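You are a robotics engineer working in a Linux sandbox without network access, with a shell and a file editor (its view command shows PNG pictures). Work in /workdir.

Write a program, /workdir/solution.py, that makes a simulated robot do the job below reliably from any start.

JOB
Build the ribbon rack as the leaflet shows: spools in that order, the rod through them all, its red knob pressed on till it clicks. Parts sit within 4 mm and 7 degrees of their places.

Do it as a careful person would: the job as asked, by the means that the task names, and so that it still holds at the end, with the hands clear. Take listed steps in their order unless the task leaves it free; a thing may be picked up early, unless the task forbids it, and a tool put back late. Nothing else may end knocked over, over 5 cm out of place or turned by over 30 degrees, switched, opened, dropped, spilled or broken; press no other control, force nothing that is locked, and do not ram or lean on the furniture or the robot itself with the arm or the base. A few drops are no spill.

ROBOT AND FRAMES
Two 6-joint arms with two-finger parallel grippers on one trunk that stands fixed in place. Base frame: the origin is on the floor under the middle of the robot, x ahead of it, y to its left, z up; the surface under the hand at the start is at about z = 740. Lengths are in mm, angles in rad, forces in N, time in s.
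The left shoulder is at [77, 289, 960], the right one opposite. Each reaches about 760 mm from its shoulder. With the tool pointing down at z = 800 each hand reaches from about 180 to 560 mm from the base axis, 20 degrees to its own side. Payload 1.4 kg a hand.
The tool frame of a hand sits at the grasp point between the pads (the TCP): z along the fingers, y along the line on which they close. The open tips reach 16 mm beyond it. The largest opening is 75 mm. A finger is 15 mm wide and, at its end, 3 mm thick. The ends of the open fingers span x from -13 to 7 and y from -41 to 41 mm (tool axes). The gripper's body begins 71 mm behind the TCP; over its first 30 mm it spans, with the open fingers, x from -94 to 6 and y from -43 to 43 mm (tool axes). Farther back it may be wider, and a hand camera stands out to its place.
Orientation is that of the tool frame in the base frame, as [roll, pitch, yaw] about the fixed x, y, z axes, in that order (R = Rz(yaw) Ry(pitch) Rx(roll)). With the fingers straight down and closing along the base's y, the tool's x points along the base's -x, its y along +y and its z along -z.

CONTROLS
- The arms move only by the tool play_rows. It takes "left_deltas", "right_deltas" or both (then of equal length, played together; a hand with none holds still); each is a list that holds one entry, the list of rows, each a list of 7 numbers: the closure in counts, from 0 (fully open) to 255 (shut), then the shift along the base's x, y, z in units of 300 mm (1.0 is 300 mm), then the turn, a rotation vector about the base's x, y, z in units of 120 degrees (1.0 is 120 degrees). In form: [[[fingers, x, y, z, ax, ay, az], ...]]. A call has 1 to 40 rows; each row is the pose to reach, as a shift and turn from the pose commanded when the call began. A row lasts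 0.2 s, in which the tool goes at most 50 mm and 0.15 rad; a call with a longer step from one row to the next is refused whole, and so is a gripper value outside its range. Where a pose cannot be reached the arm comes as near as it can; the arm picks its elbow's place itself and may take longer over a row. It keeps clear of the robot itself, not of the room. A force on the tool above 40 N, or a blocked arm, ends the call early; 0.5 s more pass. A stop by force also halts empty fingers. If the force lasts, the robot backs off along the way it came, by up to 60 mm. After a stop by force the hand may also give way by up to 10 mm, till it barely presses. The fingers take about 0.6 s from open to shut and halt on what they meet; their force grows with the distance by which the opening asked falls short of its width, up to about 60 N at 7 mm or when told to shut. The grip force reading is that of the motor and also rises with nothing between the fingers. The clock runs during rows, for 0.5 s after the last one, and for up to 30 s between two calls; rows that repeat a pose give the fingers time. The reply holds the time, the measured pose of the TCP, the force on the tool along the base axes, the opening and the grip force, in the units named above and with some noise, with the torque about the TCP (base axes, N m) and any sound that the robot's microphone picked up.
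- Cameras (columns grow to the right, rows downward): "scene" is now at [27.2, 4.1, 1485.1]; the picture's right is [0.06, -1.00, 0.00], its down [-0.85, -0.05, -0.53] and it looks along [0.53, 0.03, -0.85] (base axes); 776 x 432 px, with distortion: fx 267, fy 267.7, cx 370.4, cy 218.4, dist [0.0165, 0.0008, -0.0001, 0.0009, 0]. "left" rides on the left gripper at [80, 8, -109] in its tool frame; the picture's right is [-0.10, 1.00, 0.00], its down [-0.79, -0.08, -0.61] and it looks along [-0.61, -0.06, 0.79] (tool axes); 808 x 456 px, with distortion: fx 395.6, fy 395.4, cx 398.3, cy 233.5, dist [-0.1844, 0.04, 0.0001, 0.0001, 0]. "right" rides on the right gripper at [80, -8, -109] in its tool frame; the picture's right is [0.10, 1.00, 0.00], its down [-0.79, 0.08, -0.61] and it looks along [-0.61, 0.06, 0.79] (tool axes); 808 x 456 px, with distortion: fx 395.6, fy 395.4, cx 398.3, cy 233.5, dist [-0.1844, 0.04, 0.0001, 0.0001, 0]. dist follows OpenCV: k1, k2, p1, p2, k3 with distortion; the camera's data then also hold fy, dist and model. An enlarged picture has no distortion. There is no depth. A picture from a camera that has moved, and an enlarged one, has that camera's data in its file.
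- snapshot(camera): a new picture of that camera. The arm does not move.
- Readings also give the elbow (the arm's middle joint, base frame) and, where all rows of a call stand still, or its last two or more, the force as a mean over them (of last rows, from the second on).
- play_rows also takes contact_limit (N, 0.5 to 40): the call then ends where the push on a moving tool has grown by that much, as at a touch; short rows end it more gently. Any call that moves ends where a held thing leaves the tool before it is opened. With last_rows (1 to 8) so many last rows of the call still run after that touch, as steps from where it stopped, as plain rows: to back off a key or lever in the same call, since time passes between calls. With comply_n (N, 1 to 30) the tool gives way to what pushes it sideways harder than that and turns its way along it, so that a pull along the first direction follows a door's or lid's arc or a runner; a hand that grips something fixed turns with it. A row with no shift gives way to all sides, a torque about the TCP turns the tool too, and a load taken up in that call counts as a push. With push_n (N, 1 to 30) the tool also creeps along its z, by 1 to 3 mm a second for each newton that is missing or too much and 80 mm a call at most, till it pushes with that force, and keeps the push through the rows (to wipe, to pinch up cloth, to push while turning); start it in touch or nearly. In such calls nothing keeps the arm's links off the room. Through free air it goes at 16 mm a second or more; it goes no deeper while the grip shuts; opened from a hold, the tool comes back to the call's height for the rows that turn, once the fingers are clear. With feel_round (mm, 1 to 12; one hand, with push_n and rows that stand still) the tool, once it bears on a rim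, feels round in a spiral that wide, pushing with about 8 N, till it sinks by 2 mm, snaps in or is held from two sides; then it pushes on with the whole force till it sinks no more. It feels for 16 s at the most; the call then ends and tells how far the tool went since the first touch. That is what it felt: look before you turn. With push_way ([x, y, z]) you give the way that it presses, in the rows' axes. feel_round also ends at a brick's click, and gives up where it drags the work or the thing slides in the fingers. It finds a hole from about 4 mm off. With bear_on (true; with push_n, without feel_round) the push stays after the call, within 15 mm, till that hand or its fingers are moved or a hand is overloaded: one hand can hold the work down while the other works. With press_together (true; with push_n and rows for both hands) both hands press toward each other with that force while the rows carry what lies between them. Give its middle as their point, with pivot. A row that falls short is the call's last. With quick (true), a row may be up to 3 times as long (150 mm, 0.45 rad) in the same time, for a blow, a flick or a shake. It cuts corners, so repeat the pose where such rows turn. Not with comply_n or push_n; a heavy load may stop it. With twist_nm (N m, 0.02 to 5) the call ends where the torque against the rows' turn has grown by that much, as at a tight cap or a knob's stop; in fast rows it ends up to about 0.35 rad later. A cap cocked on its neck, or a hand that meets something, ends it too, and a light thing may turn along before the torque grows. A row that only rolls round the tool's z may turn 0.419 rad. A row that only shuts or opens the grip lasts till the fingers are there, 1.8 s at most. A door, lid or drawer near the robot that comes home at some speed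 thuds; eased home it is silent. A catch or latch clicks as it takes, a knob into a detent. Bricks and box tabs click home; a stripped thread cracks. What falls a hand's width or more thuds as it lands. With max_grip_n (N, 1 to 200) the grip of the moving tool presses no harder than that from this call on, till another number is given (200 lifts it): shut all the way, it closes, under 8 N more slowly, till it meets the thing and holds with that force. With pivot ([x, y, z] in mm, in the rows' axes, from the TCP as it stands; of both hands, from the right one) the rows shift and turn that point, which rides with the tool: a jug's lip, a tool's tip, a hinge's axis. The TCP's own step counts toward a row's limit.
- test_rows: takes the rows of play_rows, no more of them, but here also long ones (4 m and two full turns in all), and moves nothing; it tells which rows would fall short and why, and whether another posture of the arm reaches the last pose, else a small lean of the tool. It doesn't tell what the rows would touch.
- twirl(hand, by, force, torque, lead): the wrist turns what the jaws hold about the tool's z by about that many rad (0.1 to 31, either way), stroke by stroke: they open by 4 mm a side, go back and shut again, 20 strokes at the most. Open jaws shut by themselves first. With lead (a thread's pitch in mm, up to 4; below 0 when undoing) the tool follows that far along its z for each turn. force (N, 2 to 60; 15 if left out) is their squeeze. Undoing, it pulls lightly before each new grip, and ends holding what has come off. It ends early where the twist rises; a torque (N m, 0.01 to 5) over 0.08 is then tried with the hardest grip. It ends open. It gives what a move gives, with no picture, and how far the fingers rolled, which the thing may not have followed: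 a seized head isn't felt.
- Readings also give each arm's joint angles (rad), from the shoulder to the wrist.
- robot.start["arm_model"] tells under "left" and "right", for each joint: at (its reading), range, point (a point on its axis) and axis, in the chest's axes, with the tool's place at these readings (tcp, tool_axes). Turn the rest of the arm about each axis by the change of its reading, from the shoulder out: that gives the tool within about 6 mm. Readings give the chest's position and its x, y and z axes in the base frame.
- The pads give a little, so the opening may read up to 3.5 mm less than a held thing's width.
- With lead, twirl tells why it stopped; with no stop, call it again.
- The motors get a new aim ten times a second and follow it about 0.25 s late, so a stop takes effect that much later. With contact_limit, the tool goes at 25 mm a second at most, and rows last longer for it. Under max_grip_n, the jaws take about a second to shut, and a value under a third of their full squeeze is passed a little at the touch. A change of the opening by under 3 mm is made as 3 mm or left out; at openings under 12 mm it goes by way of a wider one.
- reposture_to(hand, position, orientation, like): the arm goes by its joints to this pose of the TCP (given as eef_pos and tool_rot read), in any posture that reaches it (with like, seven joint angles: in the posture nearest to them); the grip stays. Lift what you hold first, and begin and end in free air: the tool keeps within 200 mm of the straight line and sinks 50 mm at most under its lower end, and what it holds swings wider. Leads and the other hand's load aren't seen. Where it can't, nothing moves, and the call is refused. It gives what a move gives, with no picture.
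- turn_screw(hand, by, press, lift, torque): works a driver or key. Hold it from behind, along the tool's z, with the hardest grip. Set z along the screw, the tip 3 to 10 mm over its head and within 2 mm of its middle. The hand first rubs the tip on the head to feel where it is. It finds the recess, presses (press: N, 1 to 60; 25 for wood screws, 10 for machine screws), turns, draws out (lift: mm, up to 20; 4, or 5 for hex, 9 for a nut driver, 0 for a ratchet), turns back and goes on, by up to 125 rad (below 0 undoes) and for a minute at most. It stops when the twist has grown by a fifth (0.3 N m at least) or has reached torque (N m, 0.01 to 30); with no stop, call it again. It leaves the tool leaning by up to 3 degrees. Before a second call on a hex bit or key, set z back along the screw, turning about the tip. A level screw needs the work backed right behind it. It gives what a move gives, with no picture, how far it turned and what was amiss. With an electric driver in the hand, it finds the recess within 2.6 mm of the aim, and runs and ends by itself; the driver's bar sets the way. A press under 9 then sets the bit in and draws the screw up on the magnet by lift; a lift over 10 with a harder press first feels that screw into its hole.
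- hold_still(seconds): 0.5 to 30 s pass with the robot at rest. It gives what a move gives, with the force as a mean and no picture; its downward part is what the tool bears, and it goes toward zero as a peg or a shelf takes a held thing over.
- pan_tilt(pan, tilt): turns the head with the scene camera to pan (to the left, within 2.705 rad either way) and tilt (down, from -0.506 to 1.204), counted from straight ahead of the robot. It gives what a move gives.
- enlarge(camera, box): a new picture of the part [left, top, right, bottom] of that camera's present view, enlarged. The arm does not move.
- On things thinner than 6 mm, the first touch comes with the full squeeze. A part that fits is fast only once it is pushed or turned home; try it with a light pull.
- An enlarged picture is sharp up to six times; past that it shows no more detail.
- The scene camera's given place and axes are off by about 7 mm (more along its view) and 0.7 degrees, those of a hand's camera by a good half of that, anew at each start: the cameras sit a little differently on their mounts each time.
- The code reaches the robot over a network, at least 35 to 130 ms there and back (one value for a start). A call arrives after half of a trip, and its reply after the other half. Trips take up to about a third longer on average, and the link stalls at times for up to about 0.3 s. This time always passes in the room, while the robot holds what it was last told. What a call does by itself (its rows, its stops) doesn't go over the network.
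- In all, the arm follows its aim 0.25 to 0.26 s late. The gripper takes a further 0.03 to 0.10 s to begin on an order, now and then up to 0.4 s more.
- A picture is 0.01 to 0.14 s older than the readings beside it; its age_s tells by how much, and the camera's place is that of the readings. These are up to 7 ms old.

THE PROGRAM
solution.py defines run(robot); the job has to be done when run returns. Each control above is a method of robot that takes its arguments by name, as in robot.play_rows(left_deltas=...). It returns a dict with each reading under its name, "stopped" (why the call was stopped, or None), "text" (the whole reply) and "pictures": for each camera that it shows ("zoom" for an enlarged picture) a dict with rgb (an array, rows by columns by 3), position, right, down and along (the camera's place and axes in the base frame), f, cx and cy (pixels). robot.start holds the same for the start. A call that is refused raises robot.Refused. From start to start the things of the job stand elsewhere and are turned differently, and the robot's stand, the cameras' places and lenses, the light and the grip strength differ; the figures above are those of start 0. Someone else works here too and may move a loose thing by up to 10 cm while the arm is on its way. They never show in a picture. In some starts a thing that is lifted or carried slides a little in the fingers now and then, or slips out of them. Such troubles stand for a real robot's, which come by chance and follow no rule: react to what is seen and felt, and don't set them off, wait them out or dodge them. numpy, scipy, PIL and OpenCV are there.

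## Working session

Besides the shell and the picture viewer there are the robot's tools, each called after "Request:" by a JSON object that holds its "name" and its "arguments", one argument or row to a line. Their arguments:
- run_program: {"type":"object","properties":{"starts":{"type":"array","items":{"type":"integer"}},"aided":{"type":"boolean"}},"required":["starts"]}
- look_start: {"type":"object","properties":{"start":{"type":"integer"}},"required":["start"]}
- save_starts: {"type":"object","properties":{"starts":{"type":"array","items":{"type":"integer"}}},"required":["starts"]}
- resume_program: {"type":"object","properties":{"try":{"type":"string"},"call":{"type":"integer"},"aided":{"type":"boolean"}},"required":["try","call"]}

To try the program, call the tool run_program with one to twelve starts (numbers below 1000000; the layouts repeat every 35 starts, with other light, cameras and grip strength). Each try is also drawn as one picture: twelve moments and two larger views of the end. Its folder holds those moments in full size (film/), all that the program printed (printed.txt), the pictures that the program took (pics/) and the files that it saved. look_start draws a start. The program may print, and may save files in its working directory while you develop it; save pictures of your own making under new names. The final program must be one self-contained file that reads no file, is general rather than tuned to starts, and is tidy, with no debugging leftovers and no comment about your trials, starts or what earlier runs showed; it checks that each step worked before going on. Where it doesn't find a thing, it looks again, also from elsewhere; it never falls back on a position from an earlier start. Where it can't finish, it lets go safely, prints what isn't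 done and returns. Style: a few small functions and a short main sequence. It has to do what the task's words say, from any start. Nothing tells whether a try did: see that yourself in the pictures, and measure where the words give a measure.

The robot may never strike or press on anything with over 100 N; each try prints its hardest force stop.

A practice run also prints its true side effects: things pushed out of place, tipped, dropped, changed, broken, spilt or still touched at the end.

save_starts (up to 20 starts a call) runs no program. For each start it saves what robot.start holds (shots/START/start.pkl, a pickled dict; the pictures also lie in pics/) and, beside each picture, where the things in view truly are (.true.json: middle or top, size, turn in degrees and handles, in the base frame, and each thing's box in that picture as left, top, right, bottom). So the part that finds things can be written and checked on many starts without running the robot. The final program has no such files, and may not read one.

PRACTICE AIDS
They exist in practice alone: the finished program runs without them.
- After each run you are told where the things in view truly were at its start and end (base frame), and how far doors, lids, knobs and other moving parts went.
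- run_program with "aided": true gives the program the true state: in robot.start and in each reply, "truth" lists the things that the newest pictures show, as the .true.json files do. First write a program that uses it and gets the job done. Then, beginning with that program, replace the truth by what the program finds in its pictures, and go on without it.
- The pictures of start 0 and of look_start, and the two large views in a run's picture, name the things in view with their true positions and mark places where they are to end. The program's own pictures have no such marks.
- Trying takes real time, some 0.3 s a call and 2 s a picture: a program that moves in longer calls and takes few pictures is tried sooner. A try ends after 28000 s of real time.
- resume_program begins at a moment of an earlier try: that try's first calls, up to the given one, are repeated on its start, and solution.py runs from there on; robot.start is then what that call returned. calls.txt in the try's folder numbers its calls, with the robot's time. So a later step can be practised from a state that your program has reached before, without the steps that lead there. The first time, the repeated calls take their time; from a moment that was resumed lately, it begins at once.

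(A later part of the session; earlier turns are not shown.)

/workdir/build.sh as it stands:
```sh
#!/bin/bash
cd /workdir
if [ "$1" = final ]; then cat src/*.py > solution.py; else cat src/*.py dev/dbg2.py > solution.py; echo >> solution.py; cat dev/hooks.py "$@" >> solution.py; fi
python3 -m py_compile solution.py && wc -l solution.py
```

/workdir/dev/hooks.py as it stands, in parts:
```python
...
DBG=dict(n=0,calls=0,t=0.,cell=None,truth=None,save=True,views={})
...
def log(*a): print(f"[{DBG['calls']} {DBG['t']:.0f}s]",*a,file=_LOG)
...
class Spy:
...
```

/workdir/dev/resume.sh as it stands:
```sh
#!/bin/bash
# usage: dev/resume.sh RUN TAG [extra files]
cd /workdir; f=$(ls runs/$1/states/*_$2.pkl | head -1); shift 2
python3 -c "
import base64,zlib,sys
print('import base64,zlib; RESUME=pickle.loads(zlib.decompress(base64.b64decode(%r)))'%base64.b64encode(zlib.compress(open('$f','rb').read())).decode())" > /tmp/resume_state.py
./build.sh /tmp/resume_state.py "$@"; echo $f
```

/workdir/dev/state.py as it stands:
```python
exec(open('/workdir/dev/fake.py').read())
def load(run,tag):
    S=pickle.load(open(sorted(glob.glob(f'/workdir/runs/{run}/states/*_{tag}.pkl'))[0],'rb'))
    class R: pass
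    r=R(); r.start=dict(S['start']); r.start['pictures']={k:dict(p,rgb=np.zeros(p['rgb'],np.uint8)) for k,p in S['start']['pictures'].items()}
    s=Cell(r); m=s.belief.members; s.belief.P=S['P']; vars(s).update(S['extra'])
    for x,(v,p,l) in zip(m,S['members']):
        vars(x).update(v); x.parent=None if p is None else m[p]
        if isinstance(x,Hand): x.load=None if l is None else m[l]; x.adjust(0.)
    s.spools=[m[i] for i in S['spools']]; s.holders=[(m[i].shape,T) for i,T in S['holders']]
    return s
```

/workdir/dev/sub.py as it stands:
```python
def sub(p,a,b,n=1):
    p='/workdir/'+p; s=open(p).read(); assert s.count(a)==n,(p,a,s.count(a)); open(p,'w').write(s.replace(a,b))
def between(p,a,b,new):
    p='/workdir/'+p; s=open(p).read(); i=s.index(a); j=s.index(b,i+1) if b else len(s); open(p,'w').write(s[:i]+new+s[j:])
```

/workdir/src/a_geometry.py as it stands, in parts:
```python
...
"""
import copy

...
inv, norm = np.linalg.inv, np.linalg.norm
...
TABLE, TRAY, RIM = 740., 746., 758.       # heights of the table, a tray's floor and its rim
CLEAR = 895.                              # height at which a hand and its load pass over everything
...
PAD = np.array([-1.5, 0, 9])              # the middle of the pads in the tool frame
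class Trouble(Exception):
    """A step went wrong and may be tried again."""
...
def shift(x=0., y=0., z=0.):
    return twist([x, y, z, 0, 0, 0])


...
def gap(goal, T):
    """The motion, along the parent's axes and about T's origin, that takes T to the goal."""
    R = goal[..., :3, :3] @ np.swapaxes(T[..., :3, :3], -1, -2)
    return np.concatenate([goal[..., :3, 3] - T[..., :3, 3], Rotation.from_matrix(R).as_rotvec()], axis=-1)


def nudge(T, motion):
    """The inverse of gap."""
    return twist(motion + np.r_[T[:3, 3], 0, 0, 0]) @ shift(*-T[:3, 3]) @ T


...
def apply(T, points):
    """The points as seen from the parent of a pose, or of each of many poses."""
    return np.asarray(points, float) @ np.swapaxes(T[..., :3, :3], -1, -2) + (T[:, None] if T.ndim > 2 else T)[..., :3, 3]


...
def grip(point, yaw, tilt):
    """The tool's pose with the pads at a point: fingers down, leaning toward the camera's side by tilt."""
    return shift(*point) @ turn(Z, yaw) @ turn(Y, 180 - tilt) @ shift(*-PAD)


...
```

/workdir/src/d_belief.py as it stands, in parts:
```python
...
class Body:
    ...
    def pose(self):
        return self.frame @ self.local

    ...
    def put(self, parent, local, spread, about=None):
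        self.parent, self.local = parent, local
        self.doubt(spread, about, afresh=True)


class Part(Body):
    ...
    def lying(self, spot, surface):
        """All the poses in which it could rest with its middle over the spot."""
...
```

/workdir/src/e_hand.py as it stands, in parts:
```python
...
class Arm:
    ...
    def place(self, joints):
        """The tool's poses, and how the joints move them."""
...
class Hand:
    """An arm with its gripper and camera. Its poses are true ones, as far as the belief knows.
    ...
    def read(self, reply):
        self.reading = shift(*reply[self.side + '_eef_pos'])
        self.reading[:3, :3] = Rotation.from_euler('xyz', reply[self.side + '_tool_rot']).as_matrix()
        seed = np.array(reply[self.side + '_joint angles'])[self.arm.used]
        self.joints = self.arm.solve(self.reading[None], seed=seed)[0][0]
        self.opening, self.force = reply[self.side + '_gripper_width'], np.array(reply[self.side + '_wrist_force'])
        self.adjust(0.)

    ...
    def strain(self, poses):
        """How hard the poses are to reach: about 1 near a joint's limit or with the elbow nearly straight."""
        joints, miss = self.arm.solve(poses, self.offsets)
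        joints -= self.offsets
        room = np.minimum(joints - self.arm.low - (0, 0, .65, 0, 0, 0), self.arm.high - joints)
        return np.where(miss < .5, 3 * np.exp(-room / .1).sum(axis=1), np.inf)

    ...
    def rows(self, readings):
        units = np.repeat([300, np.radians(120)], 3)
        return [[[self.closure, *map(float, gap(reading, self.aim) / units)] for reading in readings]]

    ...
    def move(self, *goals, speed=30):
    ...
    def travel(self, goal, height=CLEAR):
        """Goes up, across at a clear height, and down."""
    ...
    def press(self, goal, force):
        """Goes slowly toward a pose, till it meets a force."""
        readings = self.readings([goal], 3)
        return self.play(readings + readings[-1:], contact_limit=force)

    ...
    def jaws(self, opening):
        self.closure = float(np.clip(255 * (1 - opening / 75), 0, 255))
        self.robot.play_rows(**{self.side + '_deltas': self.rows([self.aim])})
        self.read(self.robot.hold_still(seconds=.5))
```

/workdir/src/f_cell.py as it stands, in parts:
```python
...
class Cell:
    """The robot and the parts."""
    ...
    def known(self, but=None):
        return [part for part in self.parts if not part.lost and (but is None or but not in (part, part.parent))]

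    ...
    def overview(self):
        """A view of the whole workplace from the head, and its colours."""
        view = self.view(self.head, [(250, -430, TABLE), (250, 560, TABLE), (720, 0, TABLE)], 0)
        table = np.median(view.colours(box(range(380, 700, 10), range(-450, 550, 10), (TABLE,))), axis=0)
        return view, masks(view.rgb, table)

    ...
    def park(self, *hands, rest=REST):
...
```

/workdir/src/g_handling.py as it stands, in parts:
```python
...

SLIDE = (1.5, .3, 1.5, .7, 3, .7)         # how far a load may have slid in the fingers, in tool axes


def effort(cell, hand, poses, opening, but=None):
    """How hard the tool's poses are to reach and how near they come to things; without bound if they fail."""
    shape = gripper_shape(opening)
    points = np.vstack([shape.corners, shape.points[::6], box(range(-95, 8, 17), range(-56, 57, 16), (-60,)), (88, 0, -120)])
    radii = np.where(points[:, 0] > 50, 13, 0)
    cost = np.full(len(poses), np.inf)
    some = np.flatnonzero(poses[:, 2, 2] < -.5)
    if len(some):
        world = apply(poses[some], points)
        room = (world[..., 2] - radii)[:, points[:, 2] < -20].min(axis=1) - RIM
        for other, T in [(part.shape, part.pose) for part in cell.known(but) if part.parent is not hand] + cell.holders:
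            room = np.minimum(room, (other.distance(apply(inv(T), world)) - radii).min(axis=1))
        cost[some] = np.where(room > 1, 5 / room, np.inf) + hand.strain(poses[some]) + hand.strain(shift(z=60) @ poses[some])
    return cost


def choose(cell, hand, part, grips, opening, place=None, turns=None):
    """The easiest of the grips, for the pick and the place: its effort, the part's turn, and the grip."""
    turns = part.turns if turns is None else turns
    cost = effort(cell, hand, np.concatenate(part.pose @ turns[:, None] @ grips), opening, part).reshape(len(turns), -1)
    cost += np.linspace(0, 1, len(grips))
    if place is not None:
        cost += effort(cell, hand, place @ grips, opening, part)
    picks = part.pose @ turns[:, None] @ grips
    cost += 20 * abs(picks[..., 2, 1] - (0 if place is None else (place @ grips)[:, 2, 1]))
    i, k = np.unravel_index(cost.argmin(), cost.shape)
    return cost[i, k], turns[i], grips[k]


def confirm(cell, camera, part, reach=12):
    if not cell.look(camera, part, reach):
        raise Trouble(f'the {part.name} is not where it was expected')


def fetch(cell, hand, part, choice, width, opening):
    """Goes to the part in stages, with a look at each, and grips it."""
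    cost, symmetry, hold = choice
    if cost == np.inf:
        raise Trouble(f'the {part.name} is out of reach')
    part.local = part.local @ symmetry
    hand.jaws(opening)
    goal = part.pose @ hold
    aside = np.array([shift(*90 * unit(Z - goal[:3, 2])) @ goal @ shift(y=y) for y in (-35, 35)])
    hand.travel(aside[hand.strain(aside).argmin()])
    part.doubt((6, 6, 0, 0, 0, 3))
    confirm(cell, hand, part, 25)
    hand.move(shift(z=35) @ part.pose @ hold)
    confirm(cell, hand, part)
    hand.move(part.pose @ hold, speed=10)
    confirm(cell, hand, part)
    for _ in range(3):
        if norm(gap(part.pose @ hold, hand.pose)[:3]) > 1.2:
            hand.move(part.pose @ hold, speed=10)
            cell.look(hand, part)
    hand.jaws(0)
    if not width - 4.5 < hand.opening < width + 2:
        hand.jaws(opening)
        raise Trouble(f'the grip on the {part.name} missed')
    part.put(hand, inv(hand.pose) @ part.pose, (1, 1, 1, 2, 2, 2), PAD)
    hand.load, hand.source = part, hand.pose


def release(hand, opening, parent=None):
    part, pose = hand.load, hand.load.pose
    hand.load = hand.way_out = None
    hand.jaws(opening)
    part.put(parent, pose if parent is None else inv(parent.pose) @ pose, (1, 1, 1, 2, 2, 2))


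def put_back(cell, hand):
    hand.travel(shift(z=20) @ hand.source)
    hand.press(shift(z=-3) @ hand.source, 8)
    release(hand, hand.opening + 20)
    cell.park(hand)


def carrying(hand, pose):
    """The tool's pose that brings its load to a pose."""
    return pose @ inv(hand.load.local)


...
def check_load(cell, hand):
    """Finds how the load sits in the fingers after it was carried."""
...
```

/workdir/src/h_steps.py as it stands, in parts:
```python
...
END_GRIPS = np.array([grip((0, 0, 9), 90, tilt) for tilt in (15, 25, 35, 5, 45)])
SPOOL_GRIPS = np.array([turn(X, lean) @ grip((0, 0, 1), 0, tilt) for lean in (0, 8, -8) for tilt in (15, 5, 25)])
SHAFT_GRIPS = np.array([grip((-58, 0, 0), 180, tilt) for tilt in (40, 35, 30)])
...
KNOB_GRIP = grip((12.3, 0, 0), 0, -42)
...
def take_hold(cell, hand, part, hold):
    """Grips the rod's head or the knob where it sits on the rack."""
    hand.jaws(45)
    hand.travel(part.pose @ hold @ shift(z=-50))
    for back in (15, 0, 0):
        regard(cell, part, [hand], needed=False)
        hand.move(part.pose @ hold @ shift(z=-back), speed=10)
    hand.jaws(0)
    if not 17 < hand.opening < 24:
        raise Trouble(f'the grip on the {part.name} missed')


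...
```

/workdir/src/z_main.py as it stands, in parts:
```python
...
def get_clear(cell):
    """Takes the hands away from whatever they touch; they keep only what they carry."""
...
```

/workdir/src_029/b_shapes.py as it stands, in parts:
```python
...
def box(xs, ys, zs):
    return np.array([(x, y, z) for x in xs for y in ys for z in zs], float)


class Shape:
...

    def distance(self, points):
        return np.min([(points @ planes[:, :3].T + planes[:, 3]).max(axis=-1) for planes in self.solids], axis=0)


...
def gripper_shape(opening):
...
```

Request:
{"name": "run_program", "arguments": {
  "starts": [27,32,35,36,37,39,40,41],
  "aided": true
}}

```text
start 27: the program ran to its end; ended at 598 s after 561 calls; force stops 0; side effects: none; picture: runs/038_start27/film.png
truly, at the start (base frame, mm): ribbon rack base middle [481.0, 24.0, 759.0], turned 60.0 degrees; red ribbon spool middle [480.0, 247.0, 773.0], turned 4.0 degrees; yellow ribbon spool middle [343.0, 337.0, 773.0], turned 4.0 degrees; teal ribbon spool middle [472.0, 347.0, 773.0], turned 4.0 degrees; purple ribbon spool middle [350.0, 237.0, 773.0], turned 4.0 degrees; white rack end middle [475.0, -227.0, 781.0], turned -93.0 degrees; white rack end middle [472.0, -287.0, 781.0], turned -93.0 degrees; wooden ribbon rod middle [333.0, -275.0, 760.0], turned -89.0 degrees; red end knob middle [420.0, -344.0, 754.0], turned -93.0 degrees; ribbon rod tray middle [403.0, -278.0, 748.0], turned -93.0 degrees; ribbon spool tray middle [411.0, 292.0, 749.0], turned -86.0 degrees; roller handle middle [640.0, -211.0, 765.0], turned -90.0 degrees; iron type holder middle [640.0, 290.0, 750.0], turned -90.0 degrees
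truly, at the end (base frame, mm): ribbon rack base middle [371.0, -25.0, 759.0], turned -89.0 degrees; red ribbon spool middle [371.0, 17.0, 788.0], turned 4.0 degrees; yellow ribbon spool middle [371.0, -11.0, 788.0], turned 1.0 degrees; teal ribbon spool middle [372.0, -39.0, 787.0], turned 1.0 degrees; purple ribbon spool middle [372.0, -67.0, 788.0], turned 2.0 degrees; white rack end middle [372.0, -84.0, 781.0], turned -89.0 degrees; white rack end middle [370.0, 34.0, 781.0], turned -89.0 degrees; wooden ribbon rod middle [371.0, -23.0, 787.0], turned 1.0 degrees; red end knob middle [373.0, -99.0, 787.0], turned -179.0 degrees; ribbon rod tray middle [403.0, -278.0, 748.0], turned -93.0 degrees; ribbon spool tray middle [411.0, 292.0, 749.0], turned -86.0 degrees
[51] Trouble: the base left the right hand.
[97] Trouble: the base is not where it was expected.
[560] VERDICT good [1.  0.6 0.9 0.7 1.4 1.3 0.  0. ]

start 32: the program ran to its end; ended at 563 s after 524 calls; force stops 0; side effects: none; picture: runs/038_start32/film.png
truly, at the start (base frame, mm): ribbon rack base middle [387.0, 48.0, 759.0], turned 107.0 degrees; red ribbon spool middle [407.0, 253.0, 773.0], turned -1.0 degrees; yellow ribbon spool middle [279.0, 356.0, 773.0], turned -1.0 degrees; teal ribbon spool middle [409.0, 353.0, 773.0], turned -1.0 degrees; purple ribbon spool middle [277.0, 256.0, 773.0], turned -1.0 degrees; white rack end middle [459.0, -230.0, 781.0], turned -106.0 degrees; white rack end middle [443.0, -288.0, 781.0], turned -106.0 degrees; wooden ribbon rod middle [310.0, -246.0, 760.0], turned -102.0 degrees; red end knob middle [379.0, -332.0, 754.0], turned -106.0 degrees; ribbon spool tray middle [343.0, 304.0, 749.0], turned -91.0 degrees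; ribbon rod tray middle [377.0, -264.0, 748.0], turned -106.0 degrees; iron type holder middle [590.0, 290.0, 750.0], turned -90.0 degrees; roller handle middle [590.0, -211.0, 765.0], turned -90.0 degrees
truly, at the end (base frame, mm): ribbon rack base middle [419.0, 2.0, 759.0], turned -80.0 degrees; red ribbon spool middle [412.0, 43.0, 787.0], turned 10.0 degrees; yellow ribbon spool middle [416.0, 16.0, 788.0], turned -170.0 degrees; teal ribbon spool middle [421.0, -13.0, 788.0], turned 10.0 degrees; purple ribbon spool middle [426.0, -40.0, 787.0], turned -170.0 degrees; white rack end middle [429.0, -57.0, 781.0], turned -80.0 degrees; white rack end middle [409.0, 60.0, 781.0], turned -80.0 degrees; wooden ribbon rod middle [418.0, 3.0, 787.0], turned -170.0 degrees; red end knob middle [432.0, -71.0, 787.0], turned -170.0 degrees; ribbon spool tray middle [343.0, 304.0, 749.0], turned -91.0 degrees; ribbon rod tray middle [377.0, -264.0, 748.0], turned -106.0 degrees
[523] VERDICT good [1.  0.7 1.3 0.7 1.3 1.1 0.9 0.3]

start 35: the program ran to its end; ended at 520 s after 508 calls; force stops 0; side effects: none; picture: runs/038_start35/film.png
truly, at the start (base frame, mm): ribbon rack base middle [451.0, -31.0, 759.0], turned -150.0 degrees; red ribbon spool middle [429.0, 216.0, 773.0], turned -6.0 degrees; yellow ribbon spool middle [310.0, 329.0, 773.0], turned -6.0 degrees; teal ribbon spool middle [439.0, 316.0, 773.0], turned -6.0 degrees; purple ribbon spool middle [299.0, 230.0, 773.0], turned -6.0 degrees; white rack end middle [465.0, -261.0, 781.0], turned -103.0 degrees; white rack end middle [451.0, -319.0, 781.0], turned -103.0 degrees; wooden ribbon rod middle [316.0, -281.0, 760.0], turned -100.0 degrees; red end knob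 middle [388.0, -366.0, 754.0], turned -103.0 degrees; ribbon spool tray middle [369.0, 273.0, 749.0], turned -96.0 degrees; ribbon rod tray middle [384.0, -298.0, 748.0], turned -103.0 degrees; iron type holder middle [590.0, 240.0, 750.0], turned -90.0 degrees; roller handle middle [590.0, -261.0, 765.0], turned -90.0 degrees
truly, at the end (base frame, mm): ribbon rack base middle [386.0, -29.0, 759.0], turned -90.0 degrees; red ribbon spool middle [386.0, 14.0, 787.0], turned 0.0 degrees; yellow ribbon spool middle [387.0, -14.0, 787.0], turned 0.0 degrees; teal ribbon spool middle [386.0, -43.0, 787.0], turned -180.0 degrees; purple ribbon spool middle [386.0, -70.0, 787.0], turned -180.0 degrees; white rack end middle [387.0, -87.0, 781.0], turned -90.0 degrees; white rack end middle [386.0, 30.0, 781.0], turned -90.0 degrees; wooden ribbon rod middle [386.0, -27.0, 787.0], turned 1.0 degrees; red end knob middle [387.0, -103.0, 787.0], turned -179.0 degrees; ribbon rod tray middle [384.0, -298.0, 748.0], turned -103.0 degrees; ribbon spool tray middle [370.0, 273.0, 749.0], turned -96.0 degrees
[507] VERDICT good [0.8 1.4 0.5 1.5 1.4 1.5 1.4 0. ]

start 36: the program ran to its end; ended at 595 s after 547 calls; force stops 0; side effects: none; picture: runs/038_start36/film.png
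truly, at the start (base frame, mm): ribbon rack base middle [441.0, 114.0, 759.0], turned -41.0 degrees; red ribbon spool middle [435.0, 385.0, 773.0], turned 5.0 degrees; yellow ribbon spool middle [297.0, 474.0, 773.0], turned 5.0 degrees; teal ribbon spool middle [427.0, 484.0, 773.0], turned 5.0 degrees; purple ribbon spool middle [305.0, 374.0, 773.0], turned 5.0 degrees; white rack end middle [461.0, -95.0, 781.0], turned -84.0 degrees; white rack end middle [467.0, -155.0, 781.0], turned -84.0 degrees; wooden ribbon rod middle [328.0, -164.0, 760.0], turned -81.0 degrees; red end knob middle [424.0, -220.0, 754.0], turned -84.0 degrees; ribbon rod tray middle [397.0, -157.0, 748.0], turned -84.0 degrees; ribbon spool tray middle [366.0, 429.0, 749.0], turned -85.0 degrees; iron type holder middle [590.0, 390.0, 750.0], turned -90.0 degrees; roller handle middle [590.0, -111.0, 765.0], turned -90.0 degrees
truly, at the end (base frame, mm): ribbon rack base middle [424.0, 112.0, 759.0], turned -70.0 degrees; red ribbon spool middle [409.0, 151.0, 788.0], turned 22.0 degrees; yellow ribbon spool middle [419.0, 125.0, 787.0], turned 20.0 degrees; teal ribbon spool middle [429.0, 98.0, 788.0], turned 20.0 degrees; purple ribbon spool middle [438.0, 72.0, 788.0], turned 20.0 degrees; white rack end middle [444.0, 56.0, 781.0], turned -70.0 degrees; white rack end middle [403.0, 167.0, 781.0], turned -70.0 degrees; wooden ribbon rod middle [423.0, 113.0, 787.0], turned 21.0 degrees; red end knob middle [449.0, 41.0, 787.0], turned -160.0 degrees; ribbon spool tray middle [366.0, 429.0, 749.0], turned -85.0 degrees; iron type holder middle [590.0, 390.0, 750.0], turned -90.0 degrees; ribbon rod tray middle [397.0, -157.0, 748.0], turned -84.0 degrees
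[546] VERDICT good [1.1 0.6 0.9 0.7 1.2 1.5 0.6 0.9]

start 37: the program ran to its end; ended at 512 s after 499 calls; force stops 0; side effects: none; picture: runs/038_start37/film.png
truly, at the start (base frame, mm): ribbon rack base middle [554.0, -60.0, 759.0], turned -158.0 degrees; red ribbon spool middle [568.0, 232.0, 773.0], turned 4.0 degrees; yellow ribbon spool middle [431.0, 323.0, 773.0], turned 4.0 degrees; teal ribbon spool middle [561.0, 332.0, 773.0], turned 4.0 degrees; purple ribbon spool middle [438.0, 224.0, 773.0], turned 4.0 degrees; white rack end middle [598.0, -234.0, 781.0], turned -95.0 degrees; white rack end middle [593.0, -293.0, 781.0], turned -95.0 degrees; wooden ribbon rod middle [454.0, -276.0, 760.0], turned -92.0 degrees; red end knob middle [538.0, -349.0, 754.0], turned -95.0 degrees; ribbon spool tray middle [500.0, 278.0, 749.0], turned -86.0 degrees; ribbon rod tray middle [524.0, -282.0, 748.0], turned -95.0 degrees
truly, at the end (base frame, mm): ribbon rack base middle [425.0, -17.0, 759.0], turned -81.0 degrees; red ribbon spool middle [419.0, 25.0, 787.0], turned 9.0 degrees; yellow ribbon spool middle [423.0, -3.0, 788.0], turned 9.0 degrees; teal ribbon spool middle [428.0, -30.0, 788.0], turned -171.0 degrees; purple ribbon spool middle [432.0, -59.0, 787.0], turned -171.0 degrees; white rack end middle [435.0, -75.0, 781.0], turned -81.0 degrees; white rack end middle [416.0, 42.0, 781.0], turned -81.0 degrees; wooden ribbon rod middle [426.0, -15.0, 787.0], turned -171.0 degrees; red end knob middle [437.0, -90.0, 787.0], turned -171.0 degrees; ribbon spool tray middle [500.0, 278.0, 749.0], turned -86.0 degrees; ribbon rod tray middle [524.0, -282.0, 748.0], turned -95.0 degrees
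[498] VERDICT good [0.8 0.5 1.3 0.6 1.8 1.2 0.8 0.8]

start 39: the program ran to its end; ended at 565 s after 518 calls; force stops 0; side effects: none; picture: runs/038_start39/film.png
truly, at the start (base frame, mm): ribbon rack base middle [452.0, 99.0, 759.0], turned 7.0 degrees; red ribbon spool middle [466.0, 321.0, 773.0], turned 0.0 degrees; yellow ribbon spool middle [336.0, 420.0, 773.0], turned 0.0 degrees; teal ribbon spool middle [466.0, 421.0, 773.0], turned 0.0 degrees; purple ribbon spool middle [336.0, 320.0, 773.0], turned 0.0 degrees; white rack end middle [477.0, -175.0, 781.0], turned -84.0 degrees; white rack end middle [483.0, -234.0, 781.0], turned -84.0 degrees; wooden ribbon rod middle [343.0, -244.0, 760.0], turned -81.0 degrees; red end knob middle [439.0, -299.0, 754.0], turned -84.0 degrees; ribbon spool tray middle [401.0, 370.0, 749.0], turned -90.0 degrees; ribbon rod tray middle [413.0, -237.0, 748.0], turned -84.0 degrees; iron type holder middle [640.0, 340.0, 750.0], turned -90.0 degrees
truly, at the end (base frame, mm): ribbon rack base middle [422.0, 17.0, 759.0], turned -81.0 degrees; red ribbon spool middle [415.0, 59.0, 788.0], turned -172.0 degrees; yellow ribbon spool middle [420.0, 31.0, 788.0], turned 9.0 degrees; teal ribbon spool middle [424.0, 4.0, 787.0], turned -171.0 degrees; purple ribbon spool middle [429.0, -24.0, 787.0], turned 9.0 degrees; white rack end middle [431.0, -41.0, 781.0], turned -81.0 degrees; white rack end middle [412.0, 75.0, 781.0], turned -81.0 degrees; wooden ribbon rod middle [422.0, 19.0, 787.0], turned 9.0 degrees; red end knob middle [434.0, -56.0, 787.0], turned -171.0 degrees; ribbon spool tray middle [401.0, 370.0, 749.0], turned -90.0 degrees; ribbon rod tray middle [413.0,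 -237.0, 748.0], turned -84.0 degrees
[517] VERDICT good [0.6 0.5 1.1 1.1 1.4 1.2 0.4 0.8]

start 40: the program ran to its end; ended at 570 s after 532 calls; force stops 0; side effects: none; picture: runs/038_start40/film.png
truly, at the start (base frame, mm): ribbon rack base middle [558.0, 28.0, 759.0], turned 60.0 degrees; red ribbon spool middle [586.0, 231.0, 773.0], turned 4.0 degrees; yellow ribbon spool middle [450.0, 321.0, 773.0], turned 4.0 degrees; teal ribbon spool middle [579.0, 331.0, 773.0], turned 4.0 degrees; purple ribbon spool middle [457.0, 222.0, 773.0], turned 4.0 degrees; white rack end middle [587.0, -192.0, 781.0], turned -98.0 degrees; white rack end middle [579.0, -252.0, 781.0], turned -98.0 degrees; wooden ribbon rod middle [441.0, -228.0, 760.0], turned -94.0 degrees; red end knob middle [522.0, -305.0, 754.0], turned -98.0 degrees; ribbon rod tray middle [510.0, -238.0, 748.0], turned -98.0 degrees; ribbon spool tray middle [518.0, 276.0, 749.0], turned -86.0 degrees
truly, at the end (base frame, mm): ribbon rack base middle [465.0, 18.0, 759.0], turned -80.0 degrees; red ribbon spool middle [457.0, 60.0, 787.0], turned 10.0 degrees; yellow ribbon spool middle [462.0, 32.0, 788.0], turned -170.0 degrees; teal ribbon spool middle [467.0, 4.0, 788.0], turned -170.0 degrees; purple ribbon spool middle [472.0, -23.0, 788.0], turned 10.0 degrees; white rack end middle [475.0, -40.0, 781.0], turned -80.0 degrees; white rack end middle [454.0, 77.0, 781.0], turned -80.0 degrees; wooden ribbon rod middle [465.0, 20.0, 787.0], turned -169.0 degrees; red end knob middle [479.0, -55.0, 787.0], turned -169.0 degrees; ribbon spool tray middle [518.0, 276.0, 749.0], turned -86.0 degrees; ribbon rod tray middle [510.0, -238.0, 748.0], turned -98.0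 degrees
[531] VERDICT good [0.9 0.7 0.7 1.  1.4 1.5 0.3 1.2]

start 41: the program ran to its end; ended at 639 s after 627 calls; force stops 0; side effects: none; picture: runs/038_start41/film.png
truly, at the start (base frame, mm): ribbon rack base middle [477.0, 141.0, 759.0], turned 160.0 degrees; red ribbon spool middle [484.0, 339.0, 773.0], turned -4.0 degrees; yellow ribbon spool middle [360.0, 446.0, 773.0], turned -4.0 degrees; teal ribbon spool middle [490.0, 438.0, 773.0], turned -4.0 degrees; purple ribbon spool middle [354.0, 347.0, 773.0], turned -4.0 degrees; white rack end middle [473.0, -111.0, 781.0], turned -77.0 degrees; white rack end middle [487.0, -170.0, 781.0], turned -77.0 degrees; wooden ribbon rod middle [349.0, -197.0, 760.0], turned -74.0 degrees; red end knob middle [452.0, -240.0, 754.0], turned -77.0 degrees; ribbon spool tray middle [422.0, 392.0, 749.0], turned -94.0 degrees; ribbon rod tray middle [417.0, -181.0, 748.0], turned -77.0 degrees; iron type holder middle [640.0, 340.0, 750.0], turned -90.0 degrees
truly, at the end (base frame, mm): ribbon rack base middle [394.0, 74.0, 759.0], turned -70.0 degrees; red ribbon spool middle [379.0, 113.0, 787.0], turned 20.0 degrees; yellow ribbon spool middle [389.0, 87.0, 787.0], turned 20.0 degrees; teal ribbon spool middle [398.0, 61.0, 787.0], turned -160.0 degrees; purple ribbon spool middle [408.0, 34.0, 788.0], turned 20.0 degrees; white rack end middle [414.0, 18.0, 781.0], turned -70.0 degrees; white rack end middle [374.0, 129.0, 781.0], turned -70.0 degrees; wooden ribbon rod middle [393.0, 75.0, 787.0], turned -161.0 degrees; red end knob middle [418.0, 3.0, 787.0], turned -160.0 degrees; ribbon spool tray middle [422.0, 392.0, 749.0], turned -94.0 degrees; ribbon rod tray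 middle [417.0, -181.0, 748.0], turned -77.0 degrees
[46] Trouble: the base is not where it was expected.
[626] VERDICT good [1.1 0.6 1.  0.7 1.2 2.  0.6 0.5]
```

```bash
cd /workdir && grep -A16 ">> shift_base" runs/038_start27/log.txt | head -24 | cut -c1-260; grep -B6 "PRINT Trouble: the base is not" runs/038_start27/log.txt runs/038_start41/log.txt | cut -c17-200; grep DEPTH runs/038*/log.txt | cut -c9-200; grep -h "STOP\|SOUND" runs/038*/log.txt | cut -d']' -f2 | cut -c1-60 | sed 's/[0-9.]\+/N/g' | sort | uniq -c
```

```text
[40 48s] >> shift_base 
[40 48s]   = choose ('left', 9.16, 'z', array([ -0.,   0., -10.]), 'yaw', 60)
[40 48s]   = choose ('left', 10.99, 'z', array([  1.,   2., -10.]), 'yaw', 60)
[40 48s]   = choose ('left', 8.61, 'z', array([ -0.,   0., -10.]), 'yaw', 60)
[40 48s]   = choose ('right', inf, 'z', array([ -0.,   0., -10.]), 'yaw', 60)
[40 48s]   = choose ('right', 1.2, 'z', array([ 2.,  3., -9.]), 'yaw', 60)
[40 48s]   = choose ('right', inf, 'z', array([ -0.,   0., -10.]), 'yaw', 60)
[40 48s] >> fetch right base  57.5 75
[44 56s]  look 19 right base ok 0.81 0.42 [-3.3  2.4 -1.1  0.3  0.2  0.3] chi 1
[46 58s]  look 20 right base ok 0.78 0.19 [-0.  -1.1 -0.4 -0.1  0.1 -0. ] chi 1
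[48 60s]  look 21 right base ok 0.74 0.35 [ 0.1  0.8 -0.1  0.1 -0.1 -0.1] chi 1
[50 63s]    grip right 57.2
[51 65s]    STOP play_rows stopped in row 4 (right hand): the held thing left the tool; the commanded pose is now the measured one
[51 65s] PRINT Trouble: the base left the right hand.
[51 65s] >> recover
[52 66s]    call {'contact_limit': 40} F [[-0.5, -0.4, -1.0]]
[53 67s]    call {'contact_limit': 40} F [[-1.3, -1.3, -0.5]]
--
[67 74s] >> shift_base 
[67 74s]   = choose ('left', 7.43, 'z', array([  0.,   0., -10.]), 'yaw', 59)
[67 74s]   = choose ('left', 8.15, 'z', array([  1.,   1., -10.]), 'yaw', 59)
[67 74s]   = choose ('left', 6.86, 'z', array([  0.,   0., -10.]), 'yaw', 59)
[67 74s]   = choose ('right', inf, 'z', array([  0.,   0., -10.]), 'yaw', 59)
[67 74s]   = choose ('right', 1.01, 'z', array([ 2.,  3., -9.]), 'yaw', 59)
/log.txt-[90 113s]   = choose ('right', 0.63, 'z', array([  0.,   0., -10.]), 'yaw', 140)
/log.txt-[90 113s]   = choose ('right', 0.34, 'z', array([  0.,   0., -10.]), 'yaw', -40)
/log.txt-[90 113s]   = choose ('right', 0.76, 'z', array([  0.,   0., -10.]), 'yaw', 140)
/log.txt-[90 113s] >> fetch right base  57.5 75
/log.txt-[95 123s]  look 38 right base ok 0.76 0.33 [-2.6  1.  -1.1  0.   0.2  0.3] chi 0
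/log.txt-[97 125s]  look 39 right base FAIL 0.07 0.06 [ 8.2 10.8  7.1  1.2 -1.3  0.7] chi 68
/log.txt:[97 125s] PRINT Trouble: the base is not where it was expected.

/log.txt-[40 45s]   = choose ('right', inf, 'z', array([ -0.,   0., -10.]), 'yaw', 160)
/log.txt-[40 45s]   = choose ('right', inf, 'z', array([ -0.,   0., -10.]), 'yaw', 160)
/log.txt-[40 45s]   = choose ('right', inf, 'z', array([ -0.,   0., -10.]), 'yaw', 160)
/log.txt-[40 45s] >> fetch left base  57.5 75
/log.txt-[44 52s]  look 20 left base ok 0.75 0.33 [ 0.1 -1.1  2.2 -0.2 -0.1 -0.1] chi 1
/log.txt-[46 54s]  look 21 left base FAIL 0.09 -0.02 [ 7.3 -3.5  6.  -0.5 -1.1 -0.1] chi 30
/log.txt:[46 54s] PRINT Trouble: the base is not where it was expected.
_start27/log.txt:[528 562s] DEPTH 0.4 10.20237771435771 [ 1.1 -1.2  0. ] [0.3 1.  0.8] [59.2 -0.2 45.2] [-14.5  -0.1  -1.   -0.    0.    0. ]
_start32/log.txt:[487 522s] DEPTH 0.4 9.498723689864818 [ 2.1 -1.2 -1.6] [-0.9  0.2  0.2] [59.  -0.  45.7] [-13.9  -0.5  -1.2   0.   -0.    0. ]
_start35/log.txt:[473 484s] DEPTH 0.4 8.08974914400929 [ 0.5  0.5 -0.3] [-0.2  1.   0.2] [58.9  0.3 45.7] [-13.7   0.1  -0.5  -0.   -0.    0. ]
_start36/log.txt:[509 552s] DEPTH 0.4 10.025696657529835 [ 2.2  0.6 -0.5] [0.2 0.2 0.4] [59.   0.  45.8] [-13.9  -0.2  -0.2   0.   -0.   -0. ]
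_start37/log.txt:[463 474s] DEPTH 0.4 10.089798082453683 [-0.9 -0.5 -0.3] [ 1.4 -1.   0.1] [58.8  0.6 45.8] [-14.3   0.1  -1.   -0.   -0.   -0. ]
_start39/log.txt:[480 522s] DEPTH 0.4 7.376285825388891 [ 0.  -0.1 -0.5] [0.  0.  0.3] [59.2 -0.6 45.4] [-11.7   0.6  -0.1   0.   -0.   -0. ]
_start40/log.txt:[496 529s] DEPTH 0.4 10.52119826794376 [ 2.8 -0.5 -1.2] [-0.2  1.5  0.1] [59.   0.  45.7] [-14.3  -0.4   0.    0.   -0.   -0. ]
_start41/log.txt:[592 601s] DEPTH 0.4 10.884587464099013 [ 2.3 -2.7  1.3] [-2.   1.   0.4] [59.2  0.  45.5] [-15.1  -0.2  -0.9   0.    0.   -0. ]
      8     SOUND heard snap
      6     STOP play_rows stopped in row N (left hand): the force o
      1     STOP play_rows stopped in row N (right hand): the held t
```

```bash
cd /workdir && grep -h SLID runs/038*/log.txt | cut -c1-100 | head -40; for f in runs/038_*; do echo $f $(grep label_votes $f/log.txt | awk '{print $NF}'); done; cat runs/038*/log.txt | grep " ok " | awk '{print $NF, $5, $6}' | sort -n -r | head -12 | tr '\n' ';'; echo;  cat runs/038*/log.txt | grep " FAIL " | awk '{print $5, $6}' | sort | uniq -c
```

```text
[412 450s]    SLID rod [ 3.3  0.5 -1.6  0.1 -0.6  0.2]
[140 171s]    SLID end [-2.1  0.3 -0.4 -0.1 -1.   0.3]
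[135 152s]    SLID end [-1.   0.1  0.8  0.1 -3.3 -0.2]
[137 152s]    SLID end [-1.4  0.1  1.1  0.3  5.4 -0.2]
[444 492s]    SLID rod [-1.6 -0.2 -1.5  0.1 -0.9  0. ]
[385 403s]    SLID rod [-2.  -0.1 -2.5  0.  -1.3  0. ]
[118 145s]    SLID end [-0.   1.6  0.  -1.6 -3.5 -1.8]
[342 395s]    SLID rod [ 0.8 -2.2  0.1  0.   0.  -0.1]
[282 318s]    SLID teal spool [ 2.2  0.1  5.2 -0.1 -0.2 -0.1]
runs/038_start27 0.046 0.0 0.0 0.027 0.057 -0.051 0.069 0.044
runs/038_start32 -0.047 -0.049 -0.046 -0.044 0.0 0.0 -0.042 0.05
runs/038_start35 -0.026 0.0 0.0 0.0 -0.055 -0.056 -0.057 0.045
runs/038_start36 0.044 0.07 0.07 0.064 0.0 0.0 0.0 0.051
runs/038_start37 -0.028 0.0 0.0 0.0 -0.062 -0.066 -0.052 0.05
runs/038_start39 0.0 0.025 0.036 0.0 0.043 0.033 0.036 0.049
runs/038_start40 0.053 0.0 0.0 0.029 0.07 0.065 0.07 0.054
runs/038_start41 -0.034 -0.058 -0.065 -0.056 0.0 0.0 0.0 0.047
34 right base;30 left base;28 right rod;27 right base;25 left end;25 left base;23 right base;23 left base;22 left teal;22 left base;22 left base;22 left base;
     18 head end
      6 head rod
      7 left base
      1 right base
      1 right rod
```

```bash
cd /workdir && cp -r src src_038 && cat > dev/drop.py <<'E'
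# fault injection: DROPS = [(part name, height above the pick in mm or 'mid' / 'rack')]
_hmove=Hand.move
def _drop(s):
    log('INJECT drop',s.load.name,s.load.centre)
    c=s.closure; w=s.opening
    s.closure=255*(1-min(75,w+8)/75); s.robot.play_rows(**{s.side+'_deltas':s.rows([s.aim]*3)})
    s.jaws(0)
    DBG['dropped']=True
    raise Trouble(f'the {s.load.name} left the {s.side} hand')
def hmove(s,*goals,speed=30):
    if DROPS and s.load and DROPS[0][0] in s.load.name and s.opening>4:
        when=DROPS[0][1]
        if not isinstance(when,str):
            DROPS.pop(0); _hmove(s,shift(z=when)@s.pose,speed=12); _drop(s)
        if len(goals)>1:
            if when=='mid': DROPS.pop(0); _hmove(s,goals[0],nudge(goals[0],.5*gap(goals[-2],goals[0]))); _drop(s)
            if when=='rack': DROPS.pop(0); _hmove(s,*goals); _drop(s)
    return _hmove(s,*goals,speed=speed)
Hand.move=hmove
E
cat > /tmp/x.py <<'E'
def run(robot):
    r=Spy(robot); c=Cell(r)
    def go(name,when,hand,part,grips,w,o):
        global DROPS
        DROPS=[(name,when)]
        try:
            fetch(c,hand,part,choose(c,hand,part,grips,o),w,o); hand.move(shift(z=20)@hand.pose)
        except Trouble as t:
            log(t); get_clear(c)
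    go('end',30,c.right,c.ends[0],END_GRIPS,8,36); go('end',20,c.right,c.ends[1],END_GRIPS,8,36)
    go('rod',35,c.right,c.rod,SHAFT_GRIPS,10,36); go('knob',35,c.right,c.knob,KNOB_GRIP[None],22,45)
    for s,h in zip(c.spools,(20,35,60,110)): go('spool',h,c.left,s,SPOOL_GRIPS,53,75)
    c.overview()
E
dev/resume.sh 038_start35 fit_end1 dev/drop.py /tmp/x.py
```

```text
1560 solution.py
runs/038_start35/states/066_fit_end1.pkl
```

Request:
{"name": "resume_program", "arguments": {
  "try": "038_start35",
  "call": 66
}}

```text
start 35: the program ran to its end; ended at 267 s after 143 calls; force stops 0; side effects: rr end b on the floor; picture: runs/039_start35/film.png
truly, at the start (base frame, mm): ribbon rack base middle [451.0, -31.0, 759.0], turned -150.0 degrees; red ribbon spool middle [429.0, 216.0, 773.0], turned -6.0 degrees; yellow ribbon spool middle [310.0, 329.0, 773.0], turned -6.0 degrees; teal ribbon spool middle [439.0, 316.0, 773.0], turned -6.0 degrees; purple ribbon spool middle [299.0, 230.0, 773.0], turned -6.0 degrees; white rack end middle [465.0, -261.0, 781.0], turned -103.0 degrees; white rack end middle [451.0, -319.0, 781.0], turned -103.0 degrees; wooden ribbon rod middle [316.0, -281.0, 760.0], turned -100.0 degrees; red end knob middle [388.0, -366.0, 754.0], turned -103.0 degrees; ribbon spool tray middle [369.0, 273.0, 749.0], turned -96.0 degrees; ribbon rod tray middle [384.0, -298.0, 748.0], turned -103.0 degrees; iron type holder middle [590.0, 240.0, 750.0], turned -90.0 degrees; roller handle middle [590.0, -261.0, 765.0], turned -90.0 degrees
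truly, at the end (base frame, mm): ribbon rack base middle [386.0, -29.0, 759.0], turned -90.0 degrees; red ribbon spool middle [192.0, 466.0, 752.0], turned 13.0 degrees; yellow ribbon spool middle [309.0, 329.0, 774.0], turned -6.0 degrees; teal ribbon spool middle [439.0, 317.0, 773.0], turned -6.0 degrees; purple ribbon spool middle [299.0, 229.0, 774.0], turned 174.0 degrees; white rack end middle [465.0, -261.0, 781.0], turned -103.0 degrees; white rack end middle [109.0, -315.0, 4.0], turned 20.0 degrees; wooden ribbon rod middle [395.0, -310.0, 754.0], turned 158.0 degrees; red end knob middle [388.0, -366.0, 754.0], turned -103.0 degrees; ribbon rod tray middle [384.0, -298.0, 748.0], turned -103.0 degrees; ribbon spool tray middle [369.0, 273.0, 749.0], turned -96.0 degrees
```

```bash
cd /workdir && d=$(ls -d runs/039_*); ls $d; grep "INJECT\|SOUND\|left the" $d/log.txt | cut -c1-100; cp $d/overview*.png /tmp/m.png
```

```text
calls.txt
film
film.png
log.txt
looks
overview209.pkl
overview209.png
pics
printed.txt
solution.py
[81 97s] INJECT drop end [ 457.2 -262.1  809.5]
[84 100s] the end left the right hand
[104 122s] INJECT drop end [ 440.3 -321.   797.9]
[107 125s] the end left the right hand
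[111 131s]    SOUND heard thud
[112 132s]    SOUND heard thud
[125 147s] INJECT drop rod [ 304.8 -283.1  789.9]
[128 151s] the rod left the right hand
[153 188s] INJECT drop red spool [426.1 215.1 788.5]
[156 192s] the red spool left the left hand
[161 202s]    SOUND heard thud
[163 204s] INJECT drop red spool [ 250.9  490.5 1014.9]
[166 208s] the red spool left the left hand
[181 226s] INJECT drop teal spool [439.1 317.6 826.9]
[184 229s] the teal spool left the left hand
[200 254s] INJECT drop purple spool [295.3 228.4 877.9]
[201 255s]    SOUND heard thud
[203 257s] the purple spool left the left hand
```

View /tmp/m.png

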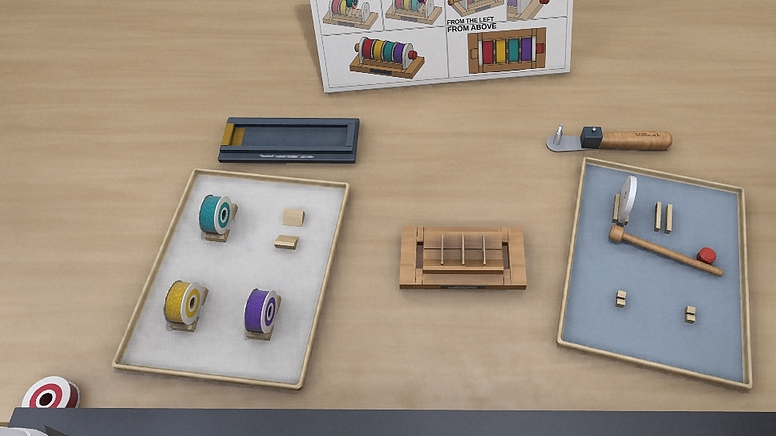

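```bash
cd /workdir && python3 - <<'E'
exec(open('dev/sub.py').read())
G='src/g_handling.py'; H='src/h_steps.py'; F='src/f_cell.py'
between(G,'SLIDE = ','def confirm','''SLIDE = (1.5, .3, 1.5, .7, 3, .7)         # how far a load may have slid in the fingers, in tool axes
LOOSE_GRIPS = np.array([grip((0, 0, 0), yaw, tilt) @ shift(z=-back) for back in (0, 5, 10)
                        for tilt in (0, 90, -90, 20, -20, 70, -70, 110, -110, -45, -40) for yaw in (0, 180)])
Plan = namedtuple('Plan', 'effort hand turn grip place opening')


def effort(cell, hand, poses, opening, but=None, floor=TRAY):
    """How hard the tool's poses are to reach and how near they come to things; without bound if they fail."""
    shape = gripper_shape(opening)
    points = np.vstack([shape.corners, shape.points[::6], box(range(-95, 8, 17), range(-56, 57, 16), (-60,)), (88, 0, -120)])
    radii = np.where(points[:, 0] > 50, 13, 0)
    cost = np.full(poses.shape[:-2], np.inf)
    some = (poses[..., 2, 2] < -.5) & (abs(poses[..., 2, 1]) < .4)
    if some.any():
        world = apply(poses[some], points)
        heights = world[..., 2] - radii - floor
        room = heights[:, points[:, 2] < -20].min(axis=1) - (RIM - TRAY)
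        for other, T in [(part.shape, part.pose) for part in cell.known(but) if part.parent is not hand] + cell.holders:
            room = np.minimum(room, (other.distance(apply(inv(T), world)) - radii).min(axis=1))
        cost[some] = np.where(np.minimum(room, heights.min(axis=1)) > 1, 5 / room, np.inf)
        cost[some] += hand.strain(poses[some]) + hand.strain(shift(z=60) @ poses[some])
    return cost


def choose(cell, hand, part, grips, opening, places, detours=0., floor=TRAY):
    """The easiest plan for picking the part with one of the grips and taking it to one of the places."""
    turns = part.turns[:1] if part is cell.base else part.turns
    picks, drops = part.pose @ turns[:, None, None] @ grips, np.array(places)[:, None] @ grips
    cost = effort(cell, hand, picks, opening, part, min(TRAY, apply(part.pose, part.shape.corners)[:, 2].min()))
    cost = cost + effort(cell, hand, drops, opening, part, floor) + np.reshape(detours, (-1, 1))
    cost += np.linspace(0, 1, len(grips)) + 20 * abs(picks[..., 2, 1] - drops[..., 2, 1])
    i, j, k = np.unravel_index(cost.argmin(), cost.shape)
    return Plan(cost[i, j, k], hand, turns[i], grips[k], places[j], opening)


''')
between(G,'def fetch(','    goal = part.pose @ hold','''def fetch(cell, hand, part, hold, opening):
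    """Goes to the part in stages, with a look at each, and grips it."""
    hand.jaws(opening)
''')
sub(G,'''    hand.jaws(0)
    if not width - 4.5 < hand.opening < width + 2:
''','''    hand.jaws(0)
    if not -5.5 < hand.opening - part.shape.width(hold) < 2:
''')
sub(G,'def put_back(cell, hand):','''def lift(cell, part, plan, height):
    if plan.effort == np.inf:
        raise Trouble(f'the {part.name} is out of reach')
    part.local = part.local @ plan.turn
    fetch(cell, plan.hand, part, plan.grip, plan.opening)
    plan.hand.move(shift(z=height) @ plan.hand.pose, speed=10)


def relay(cell, part, grips, places, detours):
    """Moves a part, with either hand, to the place on the table that takes the least effort and detour."""
    opening = min(75, part.shape.width(grips[0]) + 24)
    plan = min((choose(cell, hand, part, grips, opening, places, detours, TABLE) for hand in cell.hands),
               key=lambda plan: plan.effort)
    lift(cell, part, plan, 35)
    hand = plan.hand
    hand.travel(carrying(hand, shift(z=35) @ plan.place), hand.pose[2, 3] if part is cell.base else CLEAR)
    check_load(cell, hand)
    hand.move(carrying(hand, shift(z=8) @ plan.place), speed=12)
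    hand.press(carrying(hand, shift(z=-2) @ plan.place), 8)
    release(hand, opening)
    part.put(None, plan.place, (3, 3, .3, .1, .1, 2) if part is cell.base else (5, 5, 1, 2, 2, 3))
    hand.move(shift(z=60) @ hand.pose, speed=15)
    confirm(cell, hand, part)
    cell.park(hand)
    confirm(cell, cell.head, part)


def tidy(cell, part):
    """Puts a part that lies badly down beside the rack, turned as nearly as can be as the rack takes it."""
    cell.park(*cell.hands)
    spots = apply(cell.base.pose, box((-60, 0, 60), (-100, 100), (0,)))
    places = np.concatenate([part.lying(spot, TABLE) for spot in spots])
    feet = apply(places, box(*np.linspace(part.shape.corners.min(axis=0) - 15, part.shape.corners.max(axis=0) + 15, 7).T))
    places = places[(cell.bare(feet) & (cell.base.shape.distance(apply(inv(cell.base.pose), feet)) > 0)).all(axis=1)]
    if not len(places):
        raise Trouble(f'there is no room to put the {part.name} down')
    turned = norm([gap(places @ symmetry, cell.base.pose)[:, 3:] for symmetry in part.turns], axis=2).min(axis=0)
    relay(cell, part, shift(*part.middle) @ LOOSE_GRIPS, places, 6 * turned)


def pick(cell, hand, part, grips, opening, place):
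    """Picks a part up in such a way that the hand can take it to its place."""
    for _ in range(3):
        plan = choose(cell, hand, part, grips, opening, [place])
        if plan.effort < 40:
            return lift(cell, part, plan, 25)
        tidy(cell, part)
    raise Trouble(f'the {part.name} does not come to lie well')


def put_back(cell, hand):''')
sub('src/b_shapes.py','''    def distance(self, points):''','''    def width(self, hold):
        """How far apart the fingers are when they hold the shape in this way."""
        line = apply(hold, PAD + np.outer(np.arange(-40, 40, .25), Y))
        return np.ptp(np.flatnonzero(self.distance(line) < 0)) / 4

    def distance(self, points):''')
E
grep -n "fetch(\|choose(" src/h_steps.py; cat > /tmp/t.py <<'E'
exec(open('/workdir/dev/state.py').read().replace("fake.py","fake.py"))
E
sed -i 's/^import copy$/import copy\nfrom collections import namedtuple/' src/a_geometry.py
```

```text
85:    options = [(choose(cell, hand, base, BASE_GRIPS, 75, goal, np.eye(4)[None]), hand, goal, detour)
88:    fetch(cell, hand, base, choice, 57.5, 75)
138:        fetch(cell, hand, end, choose(cell, hand, end, END_GRIPS, 36, cell.base.pose @ place), 8, 36)
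168:        fetch(cell, hand, spool, choose(cell, hand, spool, SPOOL_GRIPS, 70, cell.base.pose @ place), 53, 75)
192:        fetch(cell, right, rod, choose(cell, right, rod, SHAFT_GRIPS, 36, meeting), 10, 36)
198:    fetch(cell, left, rod, (0, np.eye(4), HEAD_GRIP), 22, 45)
239:        fetch(cell, hand, knob, choose(cell, hand, knob, KNOB_GRIP[None], 45), 22, 45)
```

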